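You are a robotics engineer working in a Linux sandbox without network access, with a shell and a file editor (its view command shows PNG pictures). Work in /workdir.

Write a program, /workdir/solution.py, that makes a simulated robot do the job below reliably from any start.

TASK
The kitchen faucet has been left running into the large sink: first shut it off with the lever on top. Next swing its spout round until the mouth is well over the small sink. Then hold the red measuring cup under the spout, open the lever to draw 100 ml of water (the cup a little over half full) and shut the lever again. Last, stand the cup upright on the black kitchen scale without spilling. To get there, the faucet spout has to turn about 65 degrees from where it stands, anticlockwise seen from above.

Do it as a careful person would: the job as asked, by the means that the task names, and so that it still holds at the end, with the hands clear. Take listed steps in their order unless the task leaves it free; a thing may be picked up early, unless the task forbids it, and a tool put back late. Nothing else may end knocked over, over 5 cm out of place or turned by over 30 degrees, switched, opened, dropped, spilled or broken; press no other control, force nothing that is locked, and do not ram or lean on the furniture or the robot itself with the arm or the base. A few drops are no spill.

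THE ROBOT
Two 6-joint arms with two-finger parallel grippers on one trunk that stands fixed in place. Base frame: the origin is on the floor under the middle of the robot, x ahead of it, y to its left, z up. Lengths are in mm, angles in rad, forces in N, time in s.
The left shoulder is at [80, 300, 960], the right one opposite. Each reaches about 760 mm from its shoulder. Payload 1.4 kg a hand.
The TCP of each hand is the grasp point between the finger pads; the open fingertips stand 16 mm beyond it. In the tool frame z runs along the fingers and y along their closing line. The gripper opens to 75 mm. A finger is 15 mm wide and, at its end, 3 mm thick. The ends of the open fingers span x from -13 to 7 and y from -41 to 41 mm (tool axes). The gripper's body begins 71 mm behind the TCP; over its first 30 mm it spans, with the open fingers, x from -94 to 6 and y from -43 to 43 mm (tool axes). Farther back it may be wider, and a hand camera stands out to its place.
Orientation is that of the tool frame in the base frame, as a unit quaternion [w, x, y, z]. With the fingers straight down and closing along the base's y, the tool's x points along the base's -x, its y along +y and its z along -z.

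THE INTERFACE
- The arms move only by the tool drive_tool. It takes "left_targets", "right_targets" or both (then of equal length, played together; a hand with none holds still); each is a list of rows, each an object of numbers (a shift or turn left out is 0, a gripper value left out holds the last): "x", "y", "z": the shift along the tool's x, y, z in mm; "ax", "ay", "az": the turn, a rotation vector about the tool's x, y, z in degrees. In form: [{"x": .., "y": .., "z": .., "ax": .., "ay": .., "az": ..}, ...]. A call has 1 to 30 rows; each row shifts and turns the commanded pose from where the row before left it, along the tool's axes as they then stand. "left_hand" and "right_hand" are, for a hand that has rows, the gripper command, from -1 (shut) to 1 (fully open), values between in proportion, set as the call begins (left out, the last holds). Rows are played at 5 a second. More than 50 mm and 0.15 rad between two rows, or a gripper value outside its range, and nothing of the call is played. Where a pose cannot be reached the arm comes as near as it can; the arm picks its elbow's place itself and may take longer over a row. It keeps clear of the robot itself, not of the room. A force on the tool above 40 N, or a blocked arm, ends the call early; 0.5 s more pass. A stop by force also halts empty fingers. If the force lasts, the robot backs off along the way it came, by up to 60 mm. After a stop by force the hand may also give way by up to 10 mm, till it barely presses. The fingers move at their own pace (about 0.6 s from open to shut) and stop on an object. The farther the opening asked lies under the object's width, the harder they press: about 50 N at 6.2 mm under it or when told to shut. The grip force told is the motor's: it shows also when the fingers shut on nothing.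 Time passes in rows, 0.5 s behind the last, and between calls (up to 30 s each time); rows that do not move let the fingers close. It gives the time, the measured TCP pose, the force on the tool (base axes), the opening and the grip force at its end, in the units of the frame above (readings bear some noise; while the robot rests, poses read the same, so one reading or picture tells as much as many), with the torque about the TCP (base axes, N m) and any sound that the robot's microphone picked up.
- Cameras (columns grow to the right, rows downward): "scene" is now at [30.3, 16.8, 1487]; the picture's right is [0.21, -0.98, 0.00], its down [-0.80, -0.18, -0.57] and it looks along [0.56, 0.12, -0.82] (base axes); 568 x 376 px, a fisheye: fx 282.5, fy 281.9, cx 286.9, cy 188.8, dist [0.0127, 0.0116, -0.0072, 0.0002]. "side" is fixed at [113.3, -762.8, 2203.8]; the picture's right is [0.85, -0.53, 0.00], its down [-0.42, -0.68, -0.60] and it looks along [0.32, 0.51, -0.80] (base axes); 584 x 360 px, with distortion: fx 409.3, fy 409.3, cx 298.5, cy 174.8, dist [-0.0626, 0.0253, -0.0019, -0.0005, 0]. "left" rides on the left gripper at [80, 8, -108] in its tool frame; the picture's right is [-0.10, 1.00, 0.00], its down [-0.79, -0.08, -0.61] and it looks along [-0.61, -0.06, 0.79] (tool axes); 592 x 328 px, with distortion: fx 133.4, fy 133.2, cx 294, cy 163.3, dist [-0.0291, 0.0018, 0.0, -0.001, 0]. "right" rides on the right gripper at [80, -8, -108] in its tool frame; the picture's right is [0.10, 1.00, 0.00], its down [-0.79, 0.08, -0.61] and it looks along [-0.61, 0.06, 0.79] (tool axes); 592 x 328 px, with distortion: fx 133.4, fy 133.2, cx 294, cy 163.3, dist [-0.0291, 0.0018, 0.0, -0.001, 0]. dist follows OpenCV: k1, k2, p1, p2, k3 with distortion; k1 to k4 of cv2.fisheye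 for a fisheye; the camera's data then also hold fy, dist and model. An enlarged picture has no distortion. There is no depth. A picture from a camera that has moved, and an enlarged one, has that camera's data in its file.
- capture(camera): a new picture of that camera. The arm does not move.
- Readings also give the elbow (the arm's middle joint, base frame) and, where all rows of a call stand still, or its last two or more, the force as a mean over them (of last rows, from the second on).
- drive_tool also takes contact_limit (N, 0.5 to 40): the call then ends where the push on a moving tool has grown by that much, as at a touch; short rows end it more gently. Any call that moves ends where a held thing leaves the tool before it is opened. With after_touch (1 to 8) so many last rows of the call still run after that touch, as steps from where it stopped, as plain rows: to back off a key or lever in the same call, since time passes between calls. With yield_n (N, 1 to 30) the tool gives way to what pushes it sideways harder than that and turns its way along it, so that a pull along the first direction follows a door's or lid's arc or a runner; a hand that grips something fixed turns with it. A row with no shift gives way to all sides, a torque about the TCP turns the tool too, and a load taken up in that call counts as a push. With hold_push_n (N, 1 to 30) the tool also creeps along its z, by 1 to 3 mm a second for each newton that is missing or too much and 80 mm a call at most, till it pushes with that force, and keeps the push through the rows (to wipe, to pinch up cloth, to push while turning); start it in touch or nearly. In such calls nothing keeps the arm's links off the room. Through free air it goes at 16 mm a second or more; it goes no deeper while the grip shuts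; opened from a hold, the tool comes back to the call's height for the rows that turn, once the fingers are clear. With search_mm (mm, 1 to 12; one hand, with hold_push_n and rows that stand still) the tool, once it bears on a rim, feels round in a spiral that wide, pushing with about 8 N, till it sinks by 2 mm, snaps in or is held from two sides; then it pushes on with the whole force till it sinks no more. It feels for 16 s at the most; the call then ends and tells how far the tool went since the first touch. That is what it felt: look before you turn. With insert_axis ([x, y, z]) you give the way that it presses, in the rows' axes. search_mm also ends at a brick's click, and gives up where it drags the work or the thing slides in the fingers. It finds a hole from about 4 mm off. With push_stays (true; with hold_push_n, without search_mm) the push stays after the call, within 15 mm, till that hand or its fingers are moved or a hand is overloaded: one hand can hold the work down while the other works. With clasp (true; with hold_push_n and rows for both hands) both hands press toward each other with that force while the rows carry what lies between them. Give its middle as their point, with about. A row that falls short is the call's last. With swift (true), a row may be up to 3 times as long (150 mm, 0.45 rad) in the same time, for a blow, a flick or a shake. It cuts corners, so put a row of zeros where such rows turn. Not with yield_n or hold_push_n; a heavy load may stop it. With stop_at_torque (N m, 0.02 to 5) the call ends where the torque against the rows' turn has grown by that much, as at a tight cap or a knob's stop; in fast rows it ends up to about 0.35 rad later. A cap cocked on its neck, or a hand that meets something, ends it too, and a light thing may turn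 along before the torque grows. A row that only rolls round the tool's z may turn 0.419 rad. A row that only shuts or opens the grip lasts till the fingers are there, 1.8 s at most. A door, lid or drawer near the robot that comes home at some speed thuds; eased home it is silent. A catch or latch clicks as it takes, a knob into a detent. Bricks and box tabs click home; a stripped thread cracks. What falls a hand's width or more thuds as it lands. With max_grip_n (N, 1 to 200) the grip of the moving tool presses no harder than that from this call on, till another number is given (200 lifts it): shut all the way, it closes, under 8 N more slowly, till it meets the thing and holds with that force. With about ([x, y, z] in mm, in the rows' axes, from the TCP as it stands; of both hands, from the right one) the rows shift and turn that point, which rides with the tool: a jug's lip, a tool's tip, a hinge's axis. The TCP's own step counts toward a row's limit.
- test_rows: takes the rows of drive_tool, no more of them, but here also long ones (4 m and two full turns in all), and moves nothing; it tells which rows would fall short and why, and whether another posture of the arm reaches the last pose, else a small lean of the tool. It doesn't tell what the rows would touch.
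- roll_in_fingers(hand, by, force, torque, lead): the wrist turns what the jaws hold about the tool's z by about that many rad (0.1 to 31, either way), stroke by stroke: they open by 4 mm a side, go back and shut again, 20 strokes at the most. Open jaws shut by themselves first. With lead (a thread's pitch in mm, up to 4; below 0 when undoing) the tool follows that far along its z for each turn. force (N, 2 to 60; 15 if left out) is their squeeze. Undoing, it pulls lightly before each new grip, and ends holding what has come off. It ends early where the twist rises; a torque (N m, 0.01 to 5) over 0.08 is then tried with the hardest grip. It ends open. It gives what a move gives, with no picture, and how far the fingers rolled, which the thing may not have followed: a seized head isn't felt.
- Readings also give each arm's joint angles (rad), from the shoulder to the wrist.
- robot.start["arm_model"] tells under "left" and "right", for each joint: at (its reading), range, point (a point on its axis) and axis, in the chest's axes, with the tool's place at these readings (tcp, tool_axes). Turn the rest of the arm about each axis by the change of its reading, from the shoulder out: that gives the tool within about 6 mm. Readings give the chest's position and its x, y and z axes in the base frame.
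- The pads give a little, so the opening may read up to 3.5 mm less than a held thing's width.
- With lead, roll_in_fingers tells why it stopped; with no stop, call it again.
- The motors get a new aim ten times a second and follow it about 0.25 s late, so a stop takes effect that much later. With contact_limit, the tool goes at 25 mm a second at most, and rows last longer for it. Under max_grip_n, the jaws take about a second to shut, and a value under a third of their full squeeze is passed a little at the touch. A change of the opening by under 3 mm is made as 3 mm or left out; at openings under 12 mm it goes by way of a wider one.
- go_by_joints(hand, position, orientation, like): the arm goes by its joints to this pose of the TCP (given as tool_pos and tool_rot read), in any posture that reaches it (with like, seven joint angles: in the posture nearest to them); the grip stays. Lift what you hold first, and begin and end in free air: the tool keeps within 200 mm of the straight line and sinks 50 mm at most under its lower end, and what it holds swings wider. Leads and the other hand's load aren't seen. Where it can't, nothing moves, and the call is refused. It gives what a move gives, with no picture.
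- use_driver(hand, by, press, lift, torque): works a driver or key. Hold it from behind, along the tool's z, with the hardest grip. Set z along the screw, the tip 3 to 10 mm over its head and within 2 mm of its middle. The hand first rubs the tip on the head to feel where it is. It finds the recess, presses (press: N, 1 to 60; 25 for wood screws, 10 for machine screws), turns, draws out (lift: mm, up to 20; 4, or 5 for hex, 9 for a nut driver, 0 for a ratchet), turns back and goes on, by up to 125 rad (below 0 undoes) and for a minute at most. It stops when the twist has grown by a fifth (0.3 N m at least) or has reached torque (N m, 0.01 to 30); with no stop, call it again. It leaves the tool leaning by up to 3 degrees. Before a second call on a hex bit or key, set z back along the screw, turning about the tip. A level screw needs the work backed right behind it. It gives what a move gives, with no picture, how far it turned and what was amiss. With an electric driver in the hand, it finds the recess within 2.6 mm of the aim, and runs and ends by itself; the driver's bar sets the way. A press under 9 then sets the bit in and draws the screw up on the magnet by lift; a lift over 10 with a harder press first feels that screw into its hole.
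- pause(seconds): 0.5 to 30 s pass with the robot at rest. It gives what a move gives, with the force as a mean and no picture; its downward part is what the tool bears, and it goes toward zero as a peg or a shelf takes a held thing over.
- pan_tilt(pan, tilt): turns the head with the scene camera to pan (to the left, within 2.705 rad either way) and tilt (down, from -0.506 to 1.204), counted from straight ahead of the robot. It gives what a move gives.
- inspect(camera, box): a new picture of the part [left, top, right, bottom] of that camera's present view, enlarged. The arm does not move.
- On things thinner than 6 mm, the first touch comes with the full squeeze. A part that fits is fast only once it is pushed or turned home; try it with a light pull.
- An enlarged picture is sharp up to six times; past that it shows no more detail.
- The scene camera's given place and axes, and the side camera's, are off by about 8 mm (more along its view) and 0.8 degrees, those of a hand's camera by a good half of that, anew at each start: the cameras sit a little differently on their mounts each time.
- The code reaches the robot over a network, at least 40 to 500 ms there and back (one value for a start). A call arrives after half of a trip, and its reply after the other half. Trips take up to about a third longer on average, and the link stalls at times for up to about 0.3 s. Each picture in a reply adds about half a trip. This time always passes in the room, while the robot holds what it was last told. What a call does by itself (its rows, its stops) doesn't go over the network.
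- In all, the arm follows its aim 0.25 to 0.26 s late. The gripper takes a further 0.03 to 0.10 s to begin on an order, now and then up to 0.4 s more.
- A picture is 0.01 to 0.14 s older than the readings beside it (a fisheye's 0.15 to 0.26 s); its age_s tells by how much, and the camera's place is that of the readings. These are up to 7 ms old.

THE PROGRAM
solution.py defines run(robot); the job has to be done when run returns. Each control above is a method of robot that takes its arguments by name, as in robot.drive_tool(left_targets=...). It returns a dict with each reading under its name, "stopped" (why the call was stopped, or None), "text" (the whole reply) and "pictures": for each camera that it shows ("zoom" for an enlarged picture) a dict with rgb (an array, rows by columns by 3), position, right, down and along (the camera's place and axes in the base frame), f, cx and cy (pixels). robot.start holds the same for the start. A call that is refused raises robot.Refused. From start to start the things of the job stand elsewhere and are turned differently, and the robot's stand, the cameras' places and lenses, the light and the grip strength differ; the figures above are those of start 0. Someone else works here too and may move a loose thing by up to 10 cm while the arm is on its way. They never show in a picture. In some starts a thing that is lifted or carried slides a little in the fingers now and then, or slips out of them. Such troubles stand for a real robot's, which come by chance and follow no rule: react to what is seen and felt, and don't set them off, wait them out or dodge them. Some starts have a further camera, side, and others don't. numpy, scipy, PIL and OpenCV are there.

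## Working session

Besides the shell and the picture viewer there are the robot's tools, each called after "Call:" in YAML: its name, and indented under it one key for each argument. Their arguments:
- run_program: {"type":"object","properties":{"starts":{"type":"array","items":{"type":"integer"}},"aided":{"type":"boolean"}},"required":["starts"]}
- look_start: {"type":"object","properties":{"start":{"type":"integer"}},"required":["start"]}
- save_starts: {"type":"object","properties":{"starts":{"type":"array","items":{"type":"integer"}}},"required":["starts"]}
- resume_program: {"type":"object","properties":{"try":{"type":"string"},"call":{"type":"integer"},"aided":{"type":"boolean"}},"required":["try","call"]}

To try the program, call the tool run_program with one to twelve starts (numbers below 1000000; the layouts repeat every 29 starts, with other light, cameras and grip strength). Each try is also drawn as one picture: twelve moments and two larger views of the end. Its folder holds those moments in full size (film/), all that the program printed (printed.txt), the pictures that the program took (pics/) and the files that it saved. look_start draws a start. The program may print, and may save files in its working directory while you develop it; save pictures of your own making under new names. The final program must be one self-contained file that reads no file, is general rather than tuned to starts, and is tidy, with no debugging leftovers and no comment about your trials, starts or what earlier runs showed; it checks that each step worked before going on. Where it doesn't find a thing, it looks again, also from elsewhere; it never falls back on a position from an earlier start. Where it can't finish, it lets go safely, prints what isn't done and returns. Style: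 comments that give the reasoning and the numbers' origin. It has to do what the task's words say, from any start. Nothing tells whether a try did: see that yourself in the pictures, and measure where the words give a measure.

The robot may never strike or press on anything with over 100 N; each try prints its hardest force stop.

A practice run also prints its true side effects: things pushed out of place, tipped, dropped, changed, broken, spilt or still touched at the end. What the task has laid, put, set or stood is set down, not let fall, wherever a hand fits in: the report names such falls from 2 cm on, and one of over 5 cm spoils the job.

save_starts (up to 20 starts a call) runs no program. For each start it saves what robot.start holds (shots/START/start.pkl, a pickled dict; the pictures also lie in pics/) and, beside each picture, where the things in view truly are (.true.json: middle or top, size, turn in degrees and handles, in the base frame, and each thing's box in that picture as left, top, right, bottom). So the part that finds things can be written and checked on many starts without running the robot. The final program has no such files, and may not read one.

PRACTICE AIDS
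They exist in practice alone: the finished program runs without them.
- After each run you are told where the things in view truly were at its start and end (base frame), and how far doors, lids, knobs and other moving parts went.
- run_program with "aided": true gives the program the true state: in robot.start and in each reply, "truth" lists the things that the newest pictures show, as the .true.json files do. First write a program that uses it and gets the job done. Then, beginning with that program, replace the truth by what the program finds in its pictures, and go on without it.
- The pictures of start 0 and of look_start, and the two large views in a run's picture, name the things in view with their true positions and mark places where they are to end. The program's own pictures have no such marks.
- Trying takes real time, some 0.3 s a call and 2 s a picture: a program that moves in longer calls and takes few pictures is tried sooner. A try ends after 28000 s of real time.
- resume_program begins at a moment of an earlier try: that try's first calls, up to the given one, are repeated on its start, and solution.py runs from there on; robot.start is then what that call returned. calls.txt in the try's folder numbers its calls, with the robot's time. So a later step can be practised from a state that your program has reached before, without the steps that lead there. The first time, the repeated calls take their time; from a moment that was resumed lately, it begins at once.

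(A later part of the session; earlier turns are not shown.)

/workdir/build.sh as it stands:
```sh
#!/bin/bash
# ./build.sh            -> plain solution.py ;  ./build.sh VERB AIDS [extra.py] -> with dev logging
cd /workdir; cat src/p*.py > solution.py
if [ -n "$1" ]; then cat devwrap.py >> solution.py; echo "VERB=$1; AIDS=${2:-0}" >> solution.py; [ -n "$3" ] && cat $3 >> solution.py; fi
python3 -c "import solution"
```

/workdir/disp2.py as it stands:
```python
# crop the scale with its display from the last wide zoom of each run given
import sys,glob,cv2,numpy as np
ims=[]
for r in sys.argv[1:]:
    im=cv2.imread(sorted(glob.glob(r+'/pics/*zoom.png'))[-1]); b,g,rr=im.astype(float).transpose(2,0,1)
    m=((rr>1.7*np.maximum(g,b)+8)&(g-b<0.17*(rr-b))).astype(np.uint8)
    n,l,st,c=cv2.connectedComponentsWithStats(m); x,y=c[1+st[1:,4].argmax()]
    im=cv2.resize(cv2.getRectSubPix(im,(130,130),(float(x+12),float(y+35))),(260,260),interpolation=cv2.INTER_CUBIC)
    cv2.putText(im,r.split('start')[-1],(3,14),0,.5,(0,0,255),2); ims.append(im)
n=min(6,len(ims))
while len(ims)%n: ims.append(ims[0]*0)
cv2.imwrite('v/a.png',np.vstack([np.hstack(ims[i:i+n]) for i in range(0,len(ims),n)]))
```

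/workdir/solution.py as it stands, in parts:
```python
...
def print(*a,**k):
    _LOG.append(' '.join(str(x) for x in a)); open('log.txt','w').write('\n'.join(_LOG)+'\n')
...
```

```bash
cd /workdir && awk 'length>100' src/*.py; ./build.sh && cp solution.py final_v3.py && md5sum solution.py && diff final_v2.py final_v3.py
```

```text
2dbd1c44af0c41783b3b89af0c47ed76  solution.py
264c264,265
<     # A right fit hits some 9 in 10 of the lines found, and a third of each kind on the wall.
---
>     # A right fit hits some 9 in 10 of the lines found, and a third of each kind on the wall; the
>     # spout may hide all but a tenth of the lower row.
266c267,268
<                and (hits > 0.2 * seen - 3)[:3].all() and (np.abs(change) < 3.5 * doubt).all())
---
>                and (hits[:3] > [0.06, 0.2, 0.2] * seen[:3] - 3).all()
>                and (np.abs(change) < 3.5 * doubt).all())
526c528
< CUP_WALL, CUP_BOTTOM = 1.5, 5.5    # these make the volume agree with the weight of the water
---
> CUP_WALL, CUP_BOTTOM = 1.5, 4.6    # these make the volume agree with the weight of the water
1246c1248,1249
<             parts = red_blobs(view)    # a finger may cut the cup in two
---
>             # The level is told from the far rim, which lies in shade; a finger may cut the cup up.
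>             parts = red_blobs(view, dim=0)
1248c1251
<                 cup, misfit = fit_cup(view, np.concatenate(parts), cup, (20, 20, 20, 2, 2, 0))
---
>                 cup, misfit = fit_cup(view, np.concatenate(parts), cup, (20, 20, 20, 4, 4, 0))
```

Call:
run_program:
  starts: [223,224,225,226,227,228,229,230,231,232,233,234]

```text
start 223: the program ran to its end; ended at 325 s after 227 calls; force stops 0; side effects: none; picture: runs/038_start223/film.png
truly, at the start (base frame, mm): faucet lever middle [839.0, 250.0, 1071.0], turned to 20.0 degrees (shut 0.0, open 32.0); faucet spout middle [743.0, 291.0, 1029.0], turned to -22.0 degrees (shut -22.0, open 62.0); measuring cup middle [726.0, -234.0, 949.0], turned 106.0 degrees; kitchen scale pan top [680.0, -380.0, 928.0], turned -90.0 degrees; kitchen scale tare button middle [576.0, -435.0, 929.0], slid to -0.0 (shut 0.0, open 2.0); kitchen scale middle [662.0, -380.0, 919.0], turned -90.0 degrees; sponge drawer middle [592.0, -415.0, 675.0], slid to 0.0 (shut 0.0, open 390.0)
truly, at the end (base frame, mm): faucet lever middle [832.0, 250.0, 1064.0], turned to 0.0 degrees (shut 0.0, open 32.0); faucet spout middle [764.0, 176.0, 1029.0], turned to 42.2 degrees (shut -22.0, open 62.0); measuring cup middle [682.0, -382.0, 967.0], turned 94.0 degrees; kitchen scale pan top [680.0, -380.0, 928.0], turned -90.0 degrees; kitchen scale tare button middle [576.0, -435.0, 929.0], slid to -0.0 (shut 0.0, open 2.0); kitchen scale middle [662.0, -380.0, 919.0], turned -90.0 degrees
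truly, parts that move: faucet lever turns from 0 (shut) to 32 (open) degrees: 20 at the start, -0 to 20 on the way, 0 at the end; faucet spout turns from -22 (shut) to 62 (open) degrees: -22 at the start, -22 to 42.2 on the way, 42.2 at the end; kitchen scale tare button slides from 0 (shut) to 2 (open) mm: -0 at the start, -0 to -0 on the way, -0 at the end; sponge drawer slides from 0 (shut) to 390 (open) mm: 0 at the start, 0 to 0 on the way, 0 at the end; blind vane seventeen turns from 0 (shut) to 70 (open) degrees: 0 at the start, 0 to 0 on the way, 0 at the end; blind vane eighteen turns from 0 (shut) to 70 (open) degrees: 0 at the start, 0 to 0 on the way, 0 at the end; blind vane sixteen turns from 0 (shut) to 70 (open) degrees: 0 at the start, 0 to 0 on the way, 0 at the end; blind vane fifteen turns from 0 (shut) to 70 (open) degrees: 0 at the start, 0 to 0 on the way, 0 at the end
the cup holds 39 ml
the cup holds 73 ml
the cup holds 98 ml
done: the cup stands on the scale with about 98 ml

start 224: the program ran to its end; ended at 225 s after 213 calls; force stops 0; side effects: none; picture: runs/038_start224/film.png
truly, at the start (base frame, mm): faucet lever middle [789.0, 200.0, 1071.0], turned to 20.0 degrees (shut 0.0, open 32.0); faucet spout middle [693.0, 241.0, 1029.0], turned to -22.0 degrees (shut -22.0, open 62.0); measuring cup middle [618.0, -254.0, 949.0], turned 126.0 degrees; kitchen scale pan top [640.0, -430.0, 928.0], turned -90.0 degrees; kitchen scale tare button middle [536.0, -485.0, 929.0], slid to -0.0 (shut 0.0, open 2.0); kitchen scale middle [622.0, -430.0, 919.0], turned -90.0 degrees
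truly, at the end (base frame, mm): faucet lever middle [782.0, 200.0, 1064.0], turned to 0.0 degrees (shut 0.0, open 32.0); faucet spout middle [713.0, 127.0, 1029.0], turned to 42.0 degrees (shut -22.0, open 62.0); measuring cup middle [635.0, -431.0, 967.0], turned 108.0 degrees; kitchen scale pan top [640.0, -430.0, 928.0], turned -90.0 degrees; kitchen scale tare button middle [536.0, -485.0, 929.0], slid to -0.0 (shut 0.0, open 2.0); kitchen scale middle [622.0, -430.0, 919.0], turned -90.0 degrees
truly, parts that move: faucet lever turns from 0 (shut) to 32 (open) degrees: 20 at the start, -0 to 20 on the way, 0 at the end; faucet spout turns from -22 (shut) to 62 (open) degrees: -22 at the start, -22 to 42 on the way, 42 at the end; kitchen scale tare button slides from 0 (shut) to 2 (open) mm: -0 at the start, -0 to -0 on the way, -0 at the end; blind vane seventeen turns from 0 (shut) to 70 (open) degrees: 0 at the start, 0 to 0 on the way, 0 at the end; blind vane eighteen turns from 0 (shut) to 70 (open) degrees: 0 at the start, 0 to 0 on the way, 0 at the end; blind vane sixteen turns from 0 (shut) to 70 (open) degrees: 0 at the start, 0 to 0 on the way, 0 at the end; blind vane nineteen turns from 0 (shut) to 70 (open) degrees: 0 at the start, 0 to 0 on the way, 0 at the end; sponge drawer slides from 0 (shut) to 390 (open) mm: 0 at the start, 0 to 0 on the way, 0 at the end
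the cup holds 35 ml
the cup holds 73 ml
the cup holds 101 ml
done: the cup stands on the scale with about 101 ml

start 225: the program ran to its end; ended at 330 s after 212 calls; force stops 0; side effects: none; picture: runs/038_start225/film.png
truly, at the start (base frame, mm): faucet lever middle [789.0, 300.0, 1071.0], turned to 20.0 degrees (shut 0.0, open 32.0); faucet spout middle [693.0, 341.0, 1029.0], turned to -22.0 degrees (shut -22.0, open 62.0); measuring cup middle [376.0, -227.0, 949.0], turned 89.0 degrees; kitchen scale pan top [568.0, -388.0, 928.0], turned -90.0 degrees; kitchen scale tare button middle [464.0, -443.0, 929.0], slid to -0.0 (shut 0.0, open 2.0); kitchen scale middle [550.0, -388.0, 919.0], turned -90.0 degrees; lime peel middle [435.0, -767.0, 923.0], turned 15.0 degrees; orange peel middle [409.0, -815.0, 923.0], turned 14.0 degrees; dessert plate middle [435.0, -800.0, 920.0], turned 0.0 degrees; orange peel middle [463.0, -812.0, 922.0], turned 74.0 degrees
truly, at the end (base frame, mm): faucet lever middle [782.0, 300.0, 1064.0], turned to 0.0 degrees (shut 0.0, open 32.0); faucet spout middle [713.0, 227.0, 1029.0], turned to 41.6 degrees (shut -22.0, open 62.0); measuring cup middle [569.0, -387.0, 967.0], turned 66.0 degrees; kitchen scale pan top [568.0, -388.0, 928.0], turned -90.0 degrees; kitchen scale tare button middle [464.0, -443.0, 929.0], slid to -0.0 (shut 0.0, open 2.0); kitchen scale middle [550.0, -388.0, 919.0], turned -90.0 degrees; lime peel middle [435.0, -767.0, 923.0], turned 15.0 degrees; dessert plate middle [435.0, -800.0, 920.0], turned 0.0 degrees; orange peel middle [409.0, -815.0, 923.0], turned 14.0 degrees; orange peel middle [463.0, -812.0, 922.0], turned 74.0 degrees
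truly, parts that move: faucet lever turns from 0 (shut) to 32 (open) degrees: 20 at the start, -0 to 20 on the way, 0 at the end; faucet spout turns from -22 (shut) to 62 (open) degrees: -22 at the start, -22 to 41.6 on the way, 41.6 at the end; kitchen scale tare button slides from 0 (shut) to 2 (open) mm: -0 at the start, -0 to -0 on the way, -0 at the end; blind vane seventeen turns from 0 (shut) to 70 (open) degrees: 0 at the start, 0 to 0 on the way, 0 at the end; blind vane eighteen turns from 0 (shut) to 70 (open) degrees: 0 at the start, 0 to 0 on the way, 0 at the end; blind vane sixteen turns from 0 (shut) to 70 (open) degrees: 0 at the start, 0 to 0 on the way, 0 at the end; blind vane nineteen turns from 0 (shut) to 70 (open) degrees: 0 at the start, 0 to 0 on the way, 0 at the end; sponge drawer slides from 0 (shut) to 390 (open) mm: 0 at the start, 0 to 0 on the way, 0 at the end
the cup holds 29 ml
the cup holds 83 ml
the cup holds 97 ml
done: the cup stands on the scale with about 97 ml

start 226: the program ran to its end; ended at 339 s after 218 calls; force stops 0; side effects: none; picture: runs/038_start226/film.png
truly, at the start (base frame, mm): faucet lever middle [789.0, 250.0, 1071.0], turned to 20.0 degrees (shut 0.0, open 32.0); faucet spout middle [693.0, 291.0, 1029.0], turned to -22.0 degrees (shut -22.0, open 62.0); measuring cup middle [555.0, -215.0, 949.0], turned -168.0 degrees; kitchen scale pan top [568.0, -422.0, 928.0], turned -90.0 degrees; kitchen scale tare button middle [464.0, -477.0, 929.0], slid to -0.0 (shut 0.0, open 2.0); kitchen scale middle [550.0, -422.0, 919.0], turned -90.0 degrees; lime peel middle [435.0, -817.0, 923.0], turned 15.0 degrees; dessert plate middle [435.0, -850.0, 920.0], turned 0.0 degrees
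truly, at the end (base frame, mm): faucet lever middle [782.0, 250.0, 1064.0], turned to -0.0 degrees (shut 0.0, open 32.0); faucet spout middle [715.0, 175.0, 1029.0], turned to 43.2 degrees (shut -22.0, open 62.0); measuring cup middle [564.0, -423.0, 967.0], turned 168.0 degrees; kitchen scale pan top [568.0, -422.0, 928.0], turned -90.0 degrees; kitchen scale tare button middle [464.0, -477.0, 929.0], slid to -0.0 (shut 0.0, open 2.0); kitchen scale middle [550.0, -422.0, 919.0], turned -90.0 degrees; lime peel middle [435.0, -817.0, 923.0], turned 15.0 degrees
truly, parts that move: faucet lever turns from 0 (shut) to 32 (open) degrees: 20 at the start, -0 to 20 on the way, -0 at the end; faucet spout turns from -22 (shut) to 62 (open) degrees: -22 at the start, -22 to 43.2 on the way, 43.2 at the end; kitchen scale tare button slides from 0 (shut) to 2 (open) mm: -0 at the start, -0 to -0 on the way, -0 at the end; blind vane seventeen turns from 0 (shut) to 70 (open) degrees: 0 at the start, 0 to 0 on the way, 0 at the end; blind vane eighteen turns from 0 (shut) to 70 (open) degrees: 0 at the start, 0 to 0 on the way, 0 at the end; blind vane sixteen turns from 0 (shut) to 70 (open) degrees: 0 at the start, 0 to 0 on the way, 0 at the end; sponge drawer slides from 0 (shut) to 390 (open) mm: 0 at the start, 0 to 0 on the way, 0 at the end; disposal switch turns from 0 (shut) to 36 (open) degrees: -0 at the start, -0 to -0 on the way, -0 at the end
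the cup holds 36 ml
the cup holds 72 ml
the cup holds 101 ml
done: the cup stands on the scale with about 101 ml

start 227: the program ran to its end; ended at 286 s after 224 calls; force stops 0; side effects: none; picture: runs/038_start227/film.png
truly, at the start (base frame, mm): faucet lever middle [739.0, 0.0, 1071.0], turned to 20.0 degrees (shut 0.0, open 32.0); faucet spout middle [643.0, 41.0, 1029.0], turned to -22.0 degrees (shut -22.0, open 62.0); measuring cup middle [394.0, -547.0, 949.0], turned 29.0 degrees; kitchen scale pan top [583.0, -630.0, 928.0], turned -90.0 degrees; sponge middle [735.0, 360.0, 925.0]; sink stopper middle [755.0, -300.0, 924.0], turned 0.0 degrees; kitchen scale middle [565.0, -630.0, 919.0], turned -90.0 degrees; kitchen scale tare button middle [479.0, -685.0, 929.0], slid to -0.0 (shut 0.0, open 2.0); measuring cup middle [765.0, -500.0, 949.0], turned 0.0 degrees; sponge drawer middle [492.0, -665.0, 675.0], slid to 0.0 (shut 0.0, open 390.0)
truly, at the end (base frame, mm): faucet lever middle [732.0, 0.0, 1064.0], turned to -0.0 degrees (shut 0.0, open 32.0); faucet spout middle [666.0, -76.0, 1029.0], turned to 43.9 degrees (shut -22.0, open 62.0); measuring cup middle [578.0, -630.0, 967.0], turned 34.0 degrees; kitchen scale pan top [583.0, -630.0, 928.0], turned -90.0 degrees; kitchen scale tare button middle [479.0, -685.0, 929.0], slid to -0.0 (shut 0.0, open 2.0); kitchen scale middle [565.0, -630.0, 919.0], turned -90.0 degrees
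truly, parts that move: faucet lever turns from 0 (shut) to 32 (open) degrees: 20 at the start, -0 to 20.1 on the way, -0 at the end; faucet spout turns from -22 (shut) to 62 (open) degrees: -22 at the start, -22 to 43.9 on the way, 43.9 at the end; kitchen scale tare button slides from 0 (shut) to 2 (open) mm: -0 at the start, -0 to -0 on the way, -0 at the end; sponge drawer slides from 0 (shut) to 390 (open) mm: 0 at the start, 0 to 0 on the way, 0 at the end; blind vane seventeen turns from 0 (shut) to 70 (open) degrees: 0 at the start, 0 to 0 on the way, 0 at the end; blind vane eighteen turns from 0 (shut) to 70 (open) degrees: 0 at the start, 0 to 0 on the way, 0 at the end; blind vane sixteen turns from 0 (shut) to 70 (open) degrees: 0 at the start, 0 to 0 on the way, 0 at the end; disposal switch turns from 0 (shut) to 36 (open) degrees: -0 at the start, -0 to -0 on the way, -0 at the end
the cup holds 33 ml
the cup holds 80 ml
the cup holds 98 ml
done: the cup stands on the scale with about 98 ml

start 228: the program ran to its end; ended at 276 s after 219 calls; force stops 0; side effects: none; picture: runs/038_start228/film.png
truly, at the start (base frame, mm): faucet lever middle [789.0, 250.0, 1071.0], turned to 20.0 degrees (shut 0.0, open 32.0); faucet spout middle [693.0, 291.0, 1029.0], turned to -22.0 degrees (shut -22.0, open 62.0); measuring cup middle [448.0, -246.0, 949.0], turned -55.0 degrees; kitchen scale pan top [568.0, -427.0, 928.0], turned -90.0 degrees; kitchen scale tare button middle [464.0, -482.0, 929.0], slid to -0.0 (shut 0.0, open 2.0); kitchen scale middle [550.0, -427.0, 919.0], turned -90.0 degrees; lime peel middle [435.0, -817.0, 923.0], turned 15.0 degrees
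truly, at the end (base frame, mm): faucet lever middle [782.0, 250.0, 1064.0], turned to 0.0 degrees (shut 0.0, open 32.0); faucet spout middle [715.0, 175.0, 1029.0], turned to 42.8 degrees (shut -22.0, open 62.0); measuring cup middle [569.0, -431.0, 967.0], turned -84.0 degrees; kitchen scale pan top [568.0, -427.0, 928.0], turned -90.0 degrees; kitchen scale tare button middle [464.0, -482.0, 929.0], slid to -0.0 (shut 0.0, open 2.0); kitchen scale middle [550.0, -427.0, 919.0], turned -90.0 degrees
truly, parts that move: faucet lever turns from 0 (shut) to 32 (open) degrees: 20 at the start, -0 to 20 on the way, 0 at the end; faucet spout turns from -22 (shut) to 62 (open) degrees: -22 at the start, -22 to 42.8 on the way, 42.8 at the end; kitchen scale tare button slides from 0 (shut) to 2 (open) mm: -0 at the start, -0 to -0 on the way, -0 at the end; blind vane seventeen turns from 0 (shut) to 70 (open) degrees: 0 at the start, 0 to 0 on the way, 0 at the end; blind vane eighteen turns from 0 (shut) to 70 (open) degrees: 0 at the start, 0 to 0 on the way, 0 at the end; blind vane sixteen turns from 0 (shut) to 70 (open) degrees: 0 at the start, 0 to 0 on the way, 0 at the end; blind vane fifteen turns from 0 (shut) to 70 (open) degrees: 0 at the start, 0 to 0 on the way, 0 at the end; blind vane nineteen turns from 0 (shut) to 70 (open) degrees: 0 at the start, 0 to 0 on the way, 0 at the end
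the cup holds 38 ml
the cup holds 78 ml
the cup holds 100 ml
done: the cup stands on the scale with about 100 ml

start 229: the program ran to its end; ended at 277 s after 223 calls; force stops 0; side effects: none; picture: runs/038_start229/film.png
truly, at the start (base frame, mm): faucet lever middle [789.0, 250.0, 1071.0], turned to 20.0 degrees (shut 0.0, open 32.0); faucet spout middle [693.0, 291.0, 1029.0], turned to -22.0 degrees (shut -22.0, open 62.0); measuring cup middle [451.0, -299.0, 949.0], turned 146.0 degrees; kitchen scale pan top [568.0, -441.0, 928.0], turned -90.0 degrees; kitchen scale tare button middle [464.0, -496.0, 929.0], slid to -0.0 (shut 0.0, open 2.0); kitchen scale middle [550.0, -441.0, 919.0], turned -90.0 degrees; lime peel middle [435.0, -817.0, 923.0], turned 15.0 degrees
truly, at the end (base frame, mm): faucet lever middle [782.0, 250.0, 1064.0], turned to -0.0 degrees (shut 0.0, open 32.0); faucet spout middle [715.0, 174.0, 1029.0], turned to 43.5 degrees (shut -22.0, open 62.0); measuring cup middle [569.0, -443.0, 967.0], turned 131.0 degrees; kitchen scale pan top [568.0, -441.0, 928.0], turned -90.0 degrees; kitchen scale tare button middle [464.0, -496.0, 929.0], slid to -0.0 (shut 0.0, open 2.0); kitchen scale middle [550.0, -441.0, 919.0], turned -90.0 degrees
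truly, parts that move: faucet lever turns from 0 (shut) to 32 (open) degrees: 20 at the start, -0 to 20 on the way, -0 at the end; faucet spout turns from -22 (shut) to 62 (open) degrees: -22 at the start, -22 to 43.5 on the way, 43.5 at the end; kitchen scale tare button slides from 0 (shut) to 2 (open) mm: -0 at the start, -0 to -0 on the way, -0 at the end; blind vane seventeen turns from 0 (shut) to 70 (open) degrees: 0 at the start, 0 to 0 on the way, 0 at the end; blind vane eighteen turns from 0 (shut) to 70 (open) degrees: 0 at the start, 0 to 0 on the way, 0 at the end; blind vane sixteen turns from 0 (shut) to 70 (open) degrees: 0 at the start, 0 to 0 on the way, 0 at the end; sponge drawer slides from 0 (shut) to 390 (open) mm: 0 at the start, 0 to 0 on the way, 0 at the end; disposal switch turns from 0 (shut) to 36 (open) degrees: -0 at the start, -0 to -0 on the way, -0 at the end
the cup holds 24 ml
the cup holds 73 ml
the cup holds 95 ml
done: the cup stands on the scale with about 95 ml

start 230: the program ran to its end; ended at 259 s after 220 calls; force stops 0; side effects: none; picture: runs/038_start230/film.png
truly, at the start (base frame, mm): faucet lever middle [739.0, 250.0, 1071.0], turned to 20.0 degrees (shut 0.0, open 32.0); faucet spout middle [643.0, 291.0, 1029.0], turned to -22.0 degrees (shut -22.0, open 62.0); measuring cup middle [602.0, -192.0, 949.0], turned -100.0 degrees; kitchen scale pan top [591.0, -380.0, 928.0], turned -90.0 degrees; kitchen scale tare button middle [487.0, -435.0, 929.0], slid to -0.0 (shut 0.0, open 2.0); kitchen scale middle [573.0, -380.0, 919.0], turned -90.0 degrees; lime peel middle [385.0, -817.0, 923.0], turned 15.0 degrees; dessert plate middle [385.0, -850.0, 920.0], turned 0.0 degrees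; sponge drawer middle [492.0, -415.0, 675.0], slid to 0.0 (shut 0.0, open 390.0); orange peel middle [359.0, -865.0, 923.0], turned 14.0 degrees
truly, at the end (base frame, mm): faucet lever middle [732.0, 250.0, 1064.0], turned to 0.0 degrees (shut 0.0, open 32.0); faucet spout middle [664.0, 176.0, 1029.0], turned to 42.2 degrees (shut -22.0, open 62.0); measuring cup middle [588.0, -381.0, 967.0], turned -119.0 degrees; kitchen scale pan top [591.0, -380.0, 928.0], turned -90.0 degrees; kitchen scale tare button middle [487.0, -435.0, 929.0], slid to -0.0 (shut 0.0, open 2.0); kitchen scale middle [573.0, -380.0, 919.0], turned -90.0 degrees; lime peel middle [385.0, -817.0, 923.0], turned 15.0 degrees
truly, parts that move: faucet lever turns from 0 (shut) to 32 (open) degrees: 20 at the start, -0 to 20 on the way, 0 at the end; faucet spout turns from -22 (shut) to 62 (open) degrees: -22 at the start, -22 to 42.2 on the way, 42.2 at the end; kitchen scale tare button slides from 0 (shut) to 2 (open) mm: -0 at the start, -0 to -0 on the way, -0 at the end; sponge drawer slides from 0 (shut) to 390 (open) mm: 0 at the start, 0 to 0 on the way, 0 at the end; blind vane seventeen turns from 0 (shut) to 70 (open) degrees: 0 at the start, 0 to 0 on the way, 0 at the end; blind vane eighteen turns from 0 (shut) to 70 (open) degrees: 0 at the start, 0 to 0 on the way, 0 at the end; blind vane sixteen turns from 0 (shut) to 70 (open) degrees: 0 at the start, 0 to 0 on the way, 0 at the end; disposal switch turns from 0 (shut) to 36 (open) degrees: -0 at the start, -0 to -0 on the way, -0 at the end
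the cup holds 29 ml
the cup holds 86 ml
the cup holds 102 ml
done: the cup stands on the scale with about 102 ml

start 231: the program ran to its end; ended at 322 s after 234 calls; force stops 0; side effects: none; picture: runs/038_start231/film.png
truly, at the start (base frame, mm): faucet lever middle [789.0, 250.0, 1071.0], turned to 20.0 degrees (shut 0.0, open 32.0); faucet spout middle [693.0, 291.0, 1029.0], turned to -22.0 degrees (shut -22.0, open 62.0); measuring cup middle [404.0, -305.0, 949.0], turned -143.0 degrees; kitchen scale pan top [568.0, -501.0, 928.0], turned -90.0 degrees; kitchen scale tare button middle [464.0, -556.0, 929.0], slid to -0.0 (shut 0.0, open 2.0); kitchen scale middle [550.0, -501.0, 919.0], turned -90.0 degrees; lime peel middle [435.0, -817.0, 923.0], turned 15.0 degrees; dessert plate middle [435.0, -850.0, 920.0], turned 0.0 degrees; orange peel middle [409.0, -865.0, 923.0], turned 14.0 degrees
truly, at the end (base frame, mm): faucet lever middle [782.0, 250.0, 1064.0], turned to 0.0 degrees (shut 0.0, open 32.0); faucet spout middle [713.0, 177.0, 1029.0], turned to 41.5 degrees (shut -22.0, open 62.0); measuring cup middle [564.0, -501.0, 967.0], turned -156.0 degrees; kitchen scale pan top [568.0, -501.0, 928.0], turned -90.0 degrees; kitchen scale tare button middle [464.0, -556.0, 929.0], slid to -0.0 (shut 0.0, open 2.0); kitchen scale middle [550.0, -501.0, 919.0], turned -90.0 degrees; lime peel middle [435.0, -817.0, 923.0], turned 15.0 degrees
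truly, parts that move: faucet lever turns from 0 (shut) to 32 (open) degrees: 20 at the start, -0 to 20 on the way, 0 at the end; faucet spout turns from -22 (shut) to 62 (open) degrees: -22 at the start, -22 to 41.5 on the way, 41.5 at the end; kitchen scale tare button slides from 0 (shut) to 2 (open) mm: -0 at the start, -0 to -0 on the way, -0 at the end; blind vane seventeen turns from 0 (shut) to 70 (open) degrees: 0 at the start, 0 to 0 on the way, 0 at the end; blind vane eighteen turns from 0 (shut) to 70 (open) degrees: 0 at the start, 0 to 0 on the way, 0 at the end; blind vane sixteen turns from 0 (shut) to 70 (open) degrees: 0 at the start, 0 to 0 on the way, 0 at the end; blind vane nineteen turns from 0 (shut) to 70 (open) degrees: 0 at the start, 0 to 0 on the way, 0 at the end; sponge drawer slides from 0 (shut) to 390 (open) mm: 0 at the start, 0 to 0 on the way, 0 at the end
the cup holds 35 ml
the cup holds 76 ml
the cup holds 103 ml
done: the cup stands on the scale with about 103 ml

start 232: the program ran to its end; ended at 287 s after 228 calls; force stops 0; side effects: none; picture: runs/038_start232/film.png
truly, at the start (base frame, mm): faucet lever middle [839.0, 250.0, 1071.0], turned to 20.0 degrees (shut 0.0, open 32.0); faucet spout middle [743.0, 291.0, 1029.0], turned to -22.0 degrees (shut -22.0, open 62.0); measuring cup middle [582.0, -193.0, 949.0], turned -49.0 degrees; kitchen scale pan top [618.0, -456.0, 928.0], turned -90.0 degrees; kitchen scale tare button middle [514.0, -511.0, 929.0], slid to -0.0 (shut 0.0, open 2.0); kitchen scale middle [600.0, -456.0, 919.0], turned -90.0 degrees; sponge drawer middle [592.0, -415.0, 675.0], slid to 0.0 (shut 0.0, open 390.0)
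truly, at the end (base frame, mm): faucet lever middle [832.0, 250.0, 1064.0], turned to 0.0 degrees (shut 0.0, open 32.0); faucet spout middle [766.0, 174.0, 1029.0], turned to 43.8 degrees (shut -22.0, open 62.0); measuring cup middle [614.0, -459.0, 967.0], turned -77.0 degrees; kitchen scale pan top [618.0, -456.0, 928.0], turned -90.0 degrees; kitchen scale tare button middle [514.0, -511.0, 929.0], slid to -0.0 (shut 0.0, open 2.0); kitchen scale middle [600.0, -456.0, 919.0], turned -90.0 degrees
truly, parts that move: faucet lever turns from 0 (shut) to 32 (open) degrees: 20 at the start, -0 to 20 on the way, 0 at the end; faucet spout turns from -22 (shut) to 62 (open) degrees: -22 at the start, -22 to 43.8 on the way, 43.8 at the end; kitchen scale tare button slides from 0 (shut) to 2 (open) mm: -0 at the start, -0 to -0 on the way, -0 at the end; sponge drawer slides from 0 (shut) to 390 (open) mm: 0 at the start, 0 to 0 on the way, 0 at the end; blind vane seventeen turns from 0 (shut) to 70 (open) degrees: 0 at the start, 0 to 0 on the way, 0 at the end; blind vane eighteen turns from 0 (shut) to 70 (open) degrees: 0 at the start, 0 to 0 on the way, 0 at the end; blind vane sixteen turns from 0 (shut) to 70 (open) degrees: 0 at the start, 0 to 0 on the way, 0 at the end; disposal switch turns from 0 (shut) to 36 (open) degrees: -0 at the start, -0 to -0 on the way, -0 at the end
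the cup holds 24 ml
the cup holds 77 ml
the cup holds 99 ml
done: the cup stands on the scale with about 99 ml

start 233: the program ran to its end; ended at 229 s after 215 calls; force stops 0; side effects: none; picture: runs/038_start233/film.png
truly, at the start (base frame, mm): faucet lever middle [789.0, 250.0, 1071.0], turned to 20.0 degrees (shut 0.0, open 32.0); faucet spout middle [693.0, 291.0, 1029.0], turned to -22.0 degrees (shut -22.0, open 62.0); measuring cup middle [492.0, -209.0, 949.0], turned -138.0 degrees; kitchen scale pan top [568.0, -429.0, 928.0], turned -90.0 degrees; kitchen scale tare button middle [464.0, -484.0, 929.0], slid to -0.0 (shut 0.0, open 2.0); kitchen scale middle [550.0, -429.0, 919.0], turned -90.0 degrees; lime peel middle [435.0, -817.0, 923.0], turned 15.0 degrees; dessert plate middle [435.0, -850.0, 920.0], turned 0.0 degrees
truly, at the end (base frame, mm): faucet lever middle [782.0, 250.0, 1064.0], turned to 0.0 degrees (shut 0.0, open 32.0); faucet spout middle [715.0, 175.0, 1029.0], turned to 43.3 degrees (shut -22.0, open 62.0); measuring cup middle [566.0, -429.0, 967.0], turned -162.0 degrees; kitchen scale pan top [568.0, -429.0, 928.0], turned -90.0 degrees; kitchen scale tare button middle [464.0, -484.0, 929.0], slid to -0.0 (shut 0.0, open 2.0); kitchen scale middle [550.0, -429.0, 919.0], turned -90.0 degrees; lime peel middle [435.0, -817.0, 923.0], turned 15.0 degrees
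truly, parts that move: faucet lever turns from 0 (shut) to 32 (open) degrees: 20 at the start, -0 to 20 on the way, 0 at the end; faucet spout turns from -22 (shut) to 62 (open) degrees: -22 at the start, -22 to 43.3 on the way, 43.3 at the end; kitchen scale tare button slides from 0 (shut) to 2 (open) mm: -0 at the start, -0 to -0 on the way, -0 at the end; blind vane seventeen turns from 0 (shut) to 70 (open) degrees: 0 at the start, 0 to 0 on the way, 0 at the end; blind vane eighteen turns from 0 (shut) to 70 (open) degrees: 0 at the start, 0 to 0 on the way, 0 at the end; blind vane sixteen turns from 0 (shut) to 70 (open) degrees: 0 at the start, 0 to 0 on the way, 0 at the end; sponge drawer slides from 0 (shut) to 390 (open) mm: 0 at the start, 0 to 0 on the way, 0 at the end; disposal switch turns from 0 (shut) to 36 (open) degrees: -0 at the start, -0 to -0 on the way, -0 at the end
the cup holds 29 ml
the cup holds 72 ml
the cup holds 99 ml
done: the cup stands on the scale with about 99 ml

start 234: the program ran to its end; ended at 250 s after 212 calls; force stops 0; side effects: none; picture: runs/038_start234/film.png
truly, at the start (base frame, mm): faucet lever middle [839.0, 250.0, 1071.0], turned to 20.0 degrees (shut 0.0, open 32.0); faucet spout middle [743.0, 291.0, 1029.0], turned to -22.0 degrees (shut -22.0, open 62.0); measuring cup middle [517.0, -234.0, 949.0], turned -97.0 degrees; kitchen scale pan top [576.0, -380.0, 928.0], turned -90.0 degrees; kitchen scale tare button middle [472.0, -435.0, 929.0], slid to -0.0 (shut 0.0, open 2.0); kitchen scale middle [558.0, -380.0, 919.0], turned -90.0 degrees; sponge drawer middle [592.0, -415.0, 675.0], slid to 0.0 (shut 0.0, open 390.0)
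truly, at the end (base frame, mm): faucet lever middle [832.0, 250.0, 1064.0], turned to 0.0 degrees (shut 0.0, open 32.0); faucet spout middle [764.0, 176.0, 1029.0], turned to 42.6 degrees (shut -22.0, open 62.0); measuring cup middle [573.0, -382.0, 967.0], turned -115.0 degrees; kitchen scale pan top [576.0, -380.0, 928.0], turned -90.0 degrees; kitchen scale tare button middle [472.0, -435.0, 929.0], slid to -0.0 (shut 0.0, open 2.0); kitchen scale middle [558.0, -380.0, 919.0], turned -90.0 degrees
truly, parts that move: faucet lever turns from 0 (shut) to 32 (open) degrees: 20 at the start, 0 to 20.1 on the way, 0 at the end; faucet spout turns from -22 (shut) to 62 (open) degrees: -22 at the start, -22 to 42.6 on the way, 42.6 at the end; kitchen scale tare button slides from 0 (shut) to 2 (open) mm: -0 at the start, -0 to -0 on the way, -0 at the end; sponge drawer slides from 0 (shut) to 390 (open) mm: 0 at the start, 0 to 0 on the way, 0 at the end; blind vane seventeen turns from 0 (shut) to 70 (open) degrees: 0 at the start, 0 to 0 on the way, 0 at the end; blind vane eighteen turns from 0 (shut) to 70 (open) degrees: 0 at the start, 0 to 0 on the way, 0 at the end; blind vane sixteen turns from 0 (shut) to 70 (open) degrees: 0 at the start, 0 to 0 on the way, 0 at the end; disposal switch turns from 0 (shut) to 36 (open) degrees: -0 at the start, -0 to -0 on the way, -0 at the end
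the cup holds 36 ml
the cup holds 77 ml
the cup holds 101 ml
done: the cup stands on the scale with about 101 ml
```

```bash
cd /workdir && md5sum solution.py final_v3.py && python3 disp2.py runs/038* && python3 -c "
import cv2; im=cv2.imread('runs/038_start227/film.png'); print(im.shape); cv2.imwrite('v/b.png',cv2.resize(im,None,fx=1300/im.shape[1],fy=1300/im.shape[1],interpolation=cv2.INTER_AREA))"; grep -nEi "open\(|pickle|truth|import |start [0-9]|run 0|trial|debug|TODO" solution.py; wc -l solution.py
```

```text
2dbd1c44af0c41783b3b89af0c47ed76  solution.py
2dbd1c44af0c41783b3b89af0c47ed76  final_v3.py
(1000, 1280, 3)
9:import cv2
10:import numpy as np
11:from scipy.optimize import least_squares
12:from scipy.spatial.transform import Rotation
657:        self.shift, self.twist = np.zeros(3), np.eye(3)    # from the readings to the truth
1418 solution.py
```

View /workdir/v/a.png

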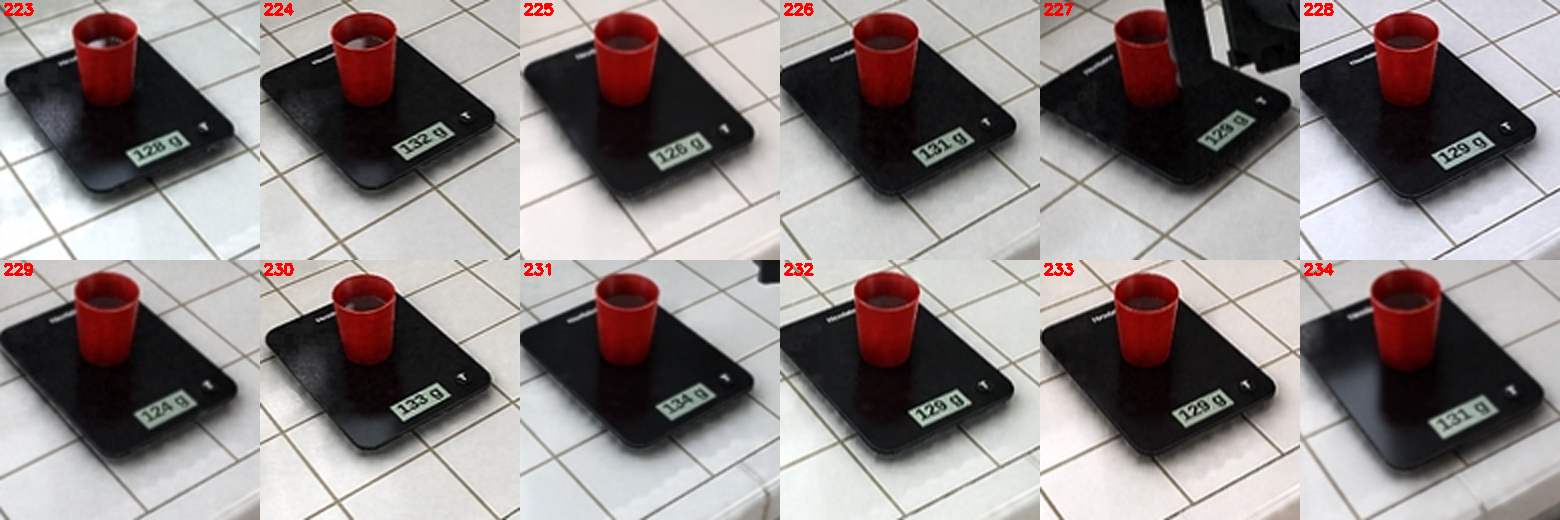

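View /workdir/v/b.png

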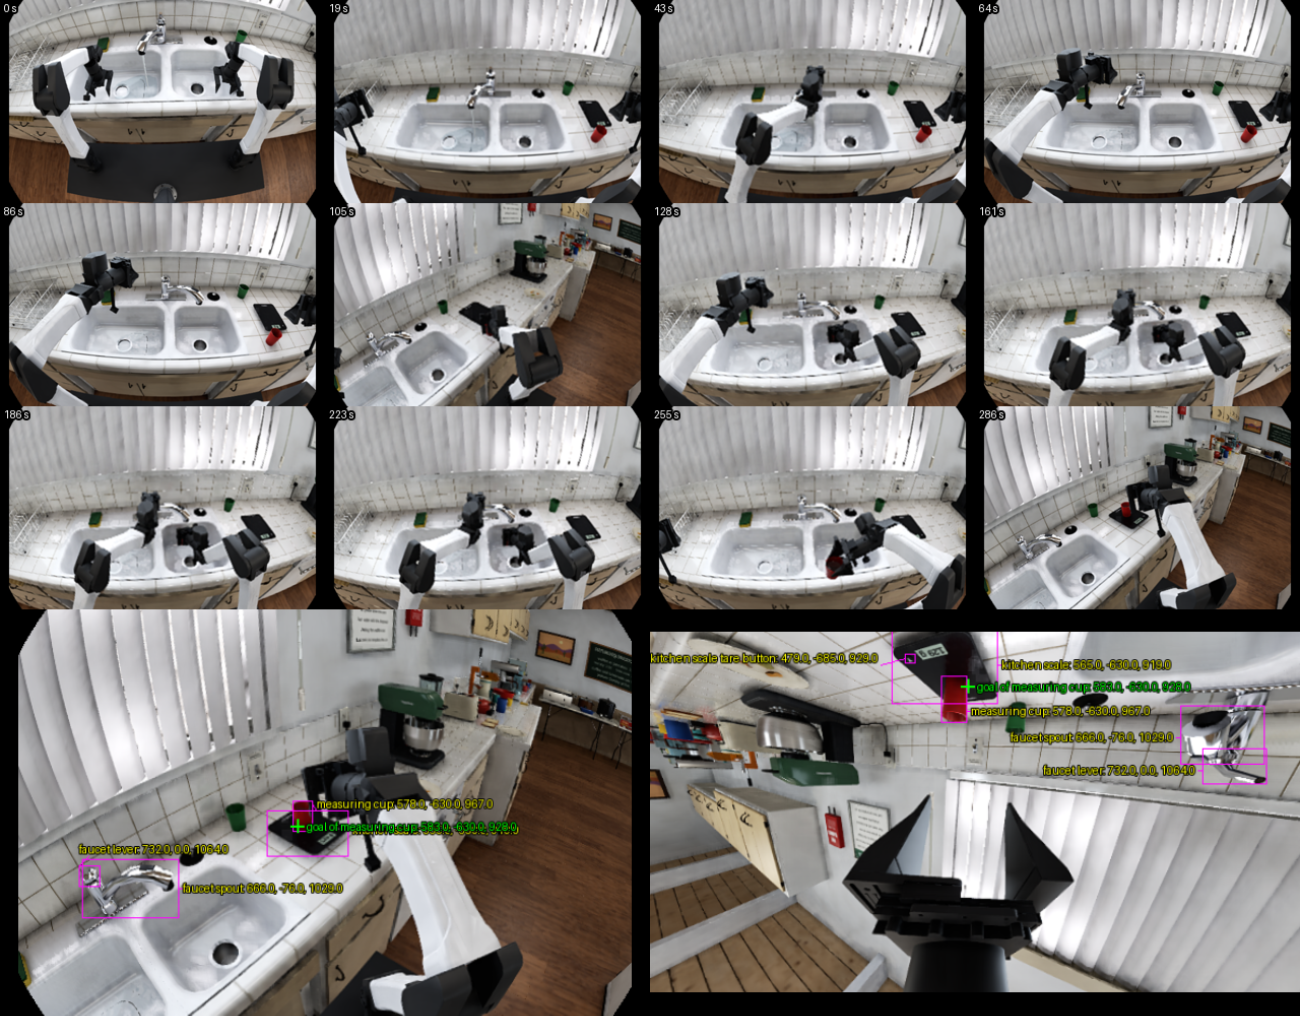

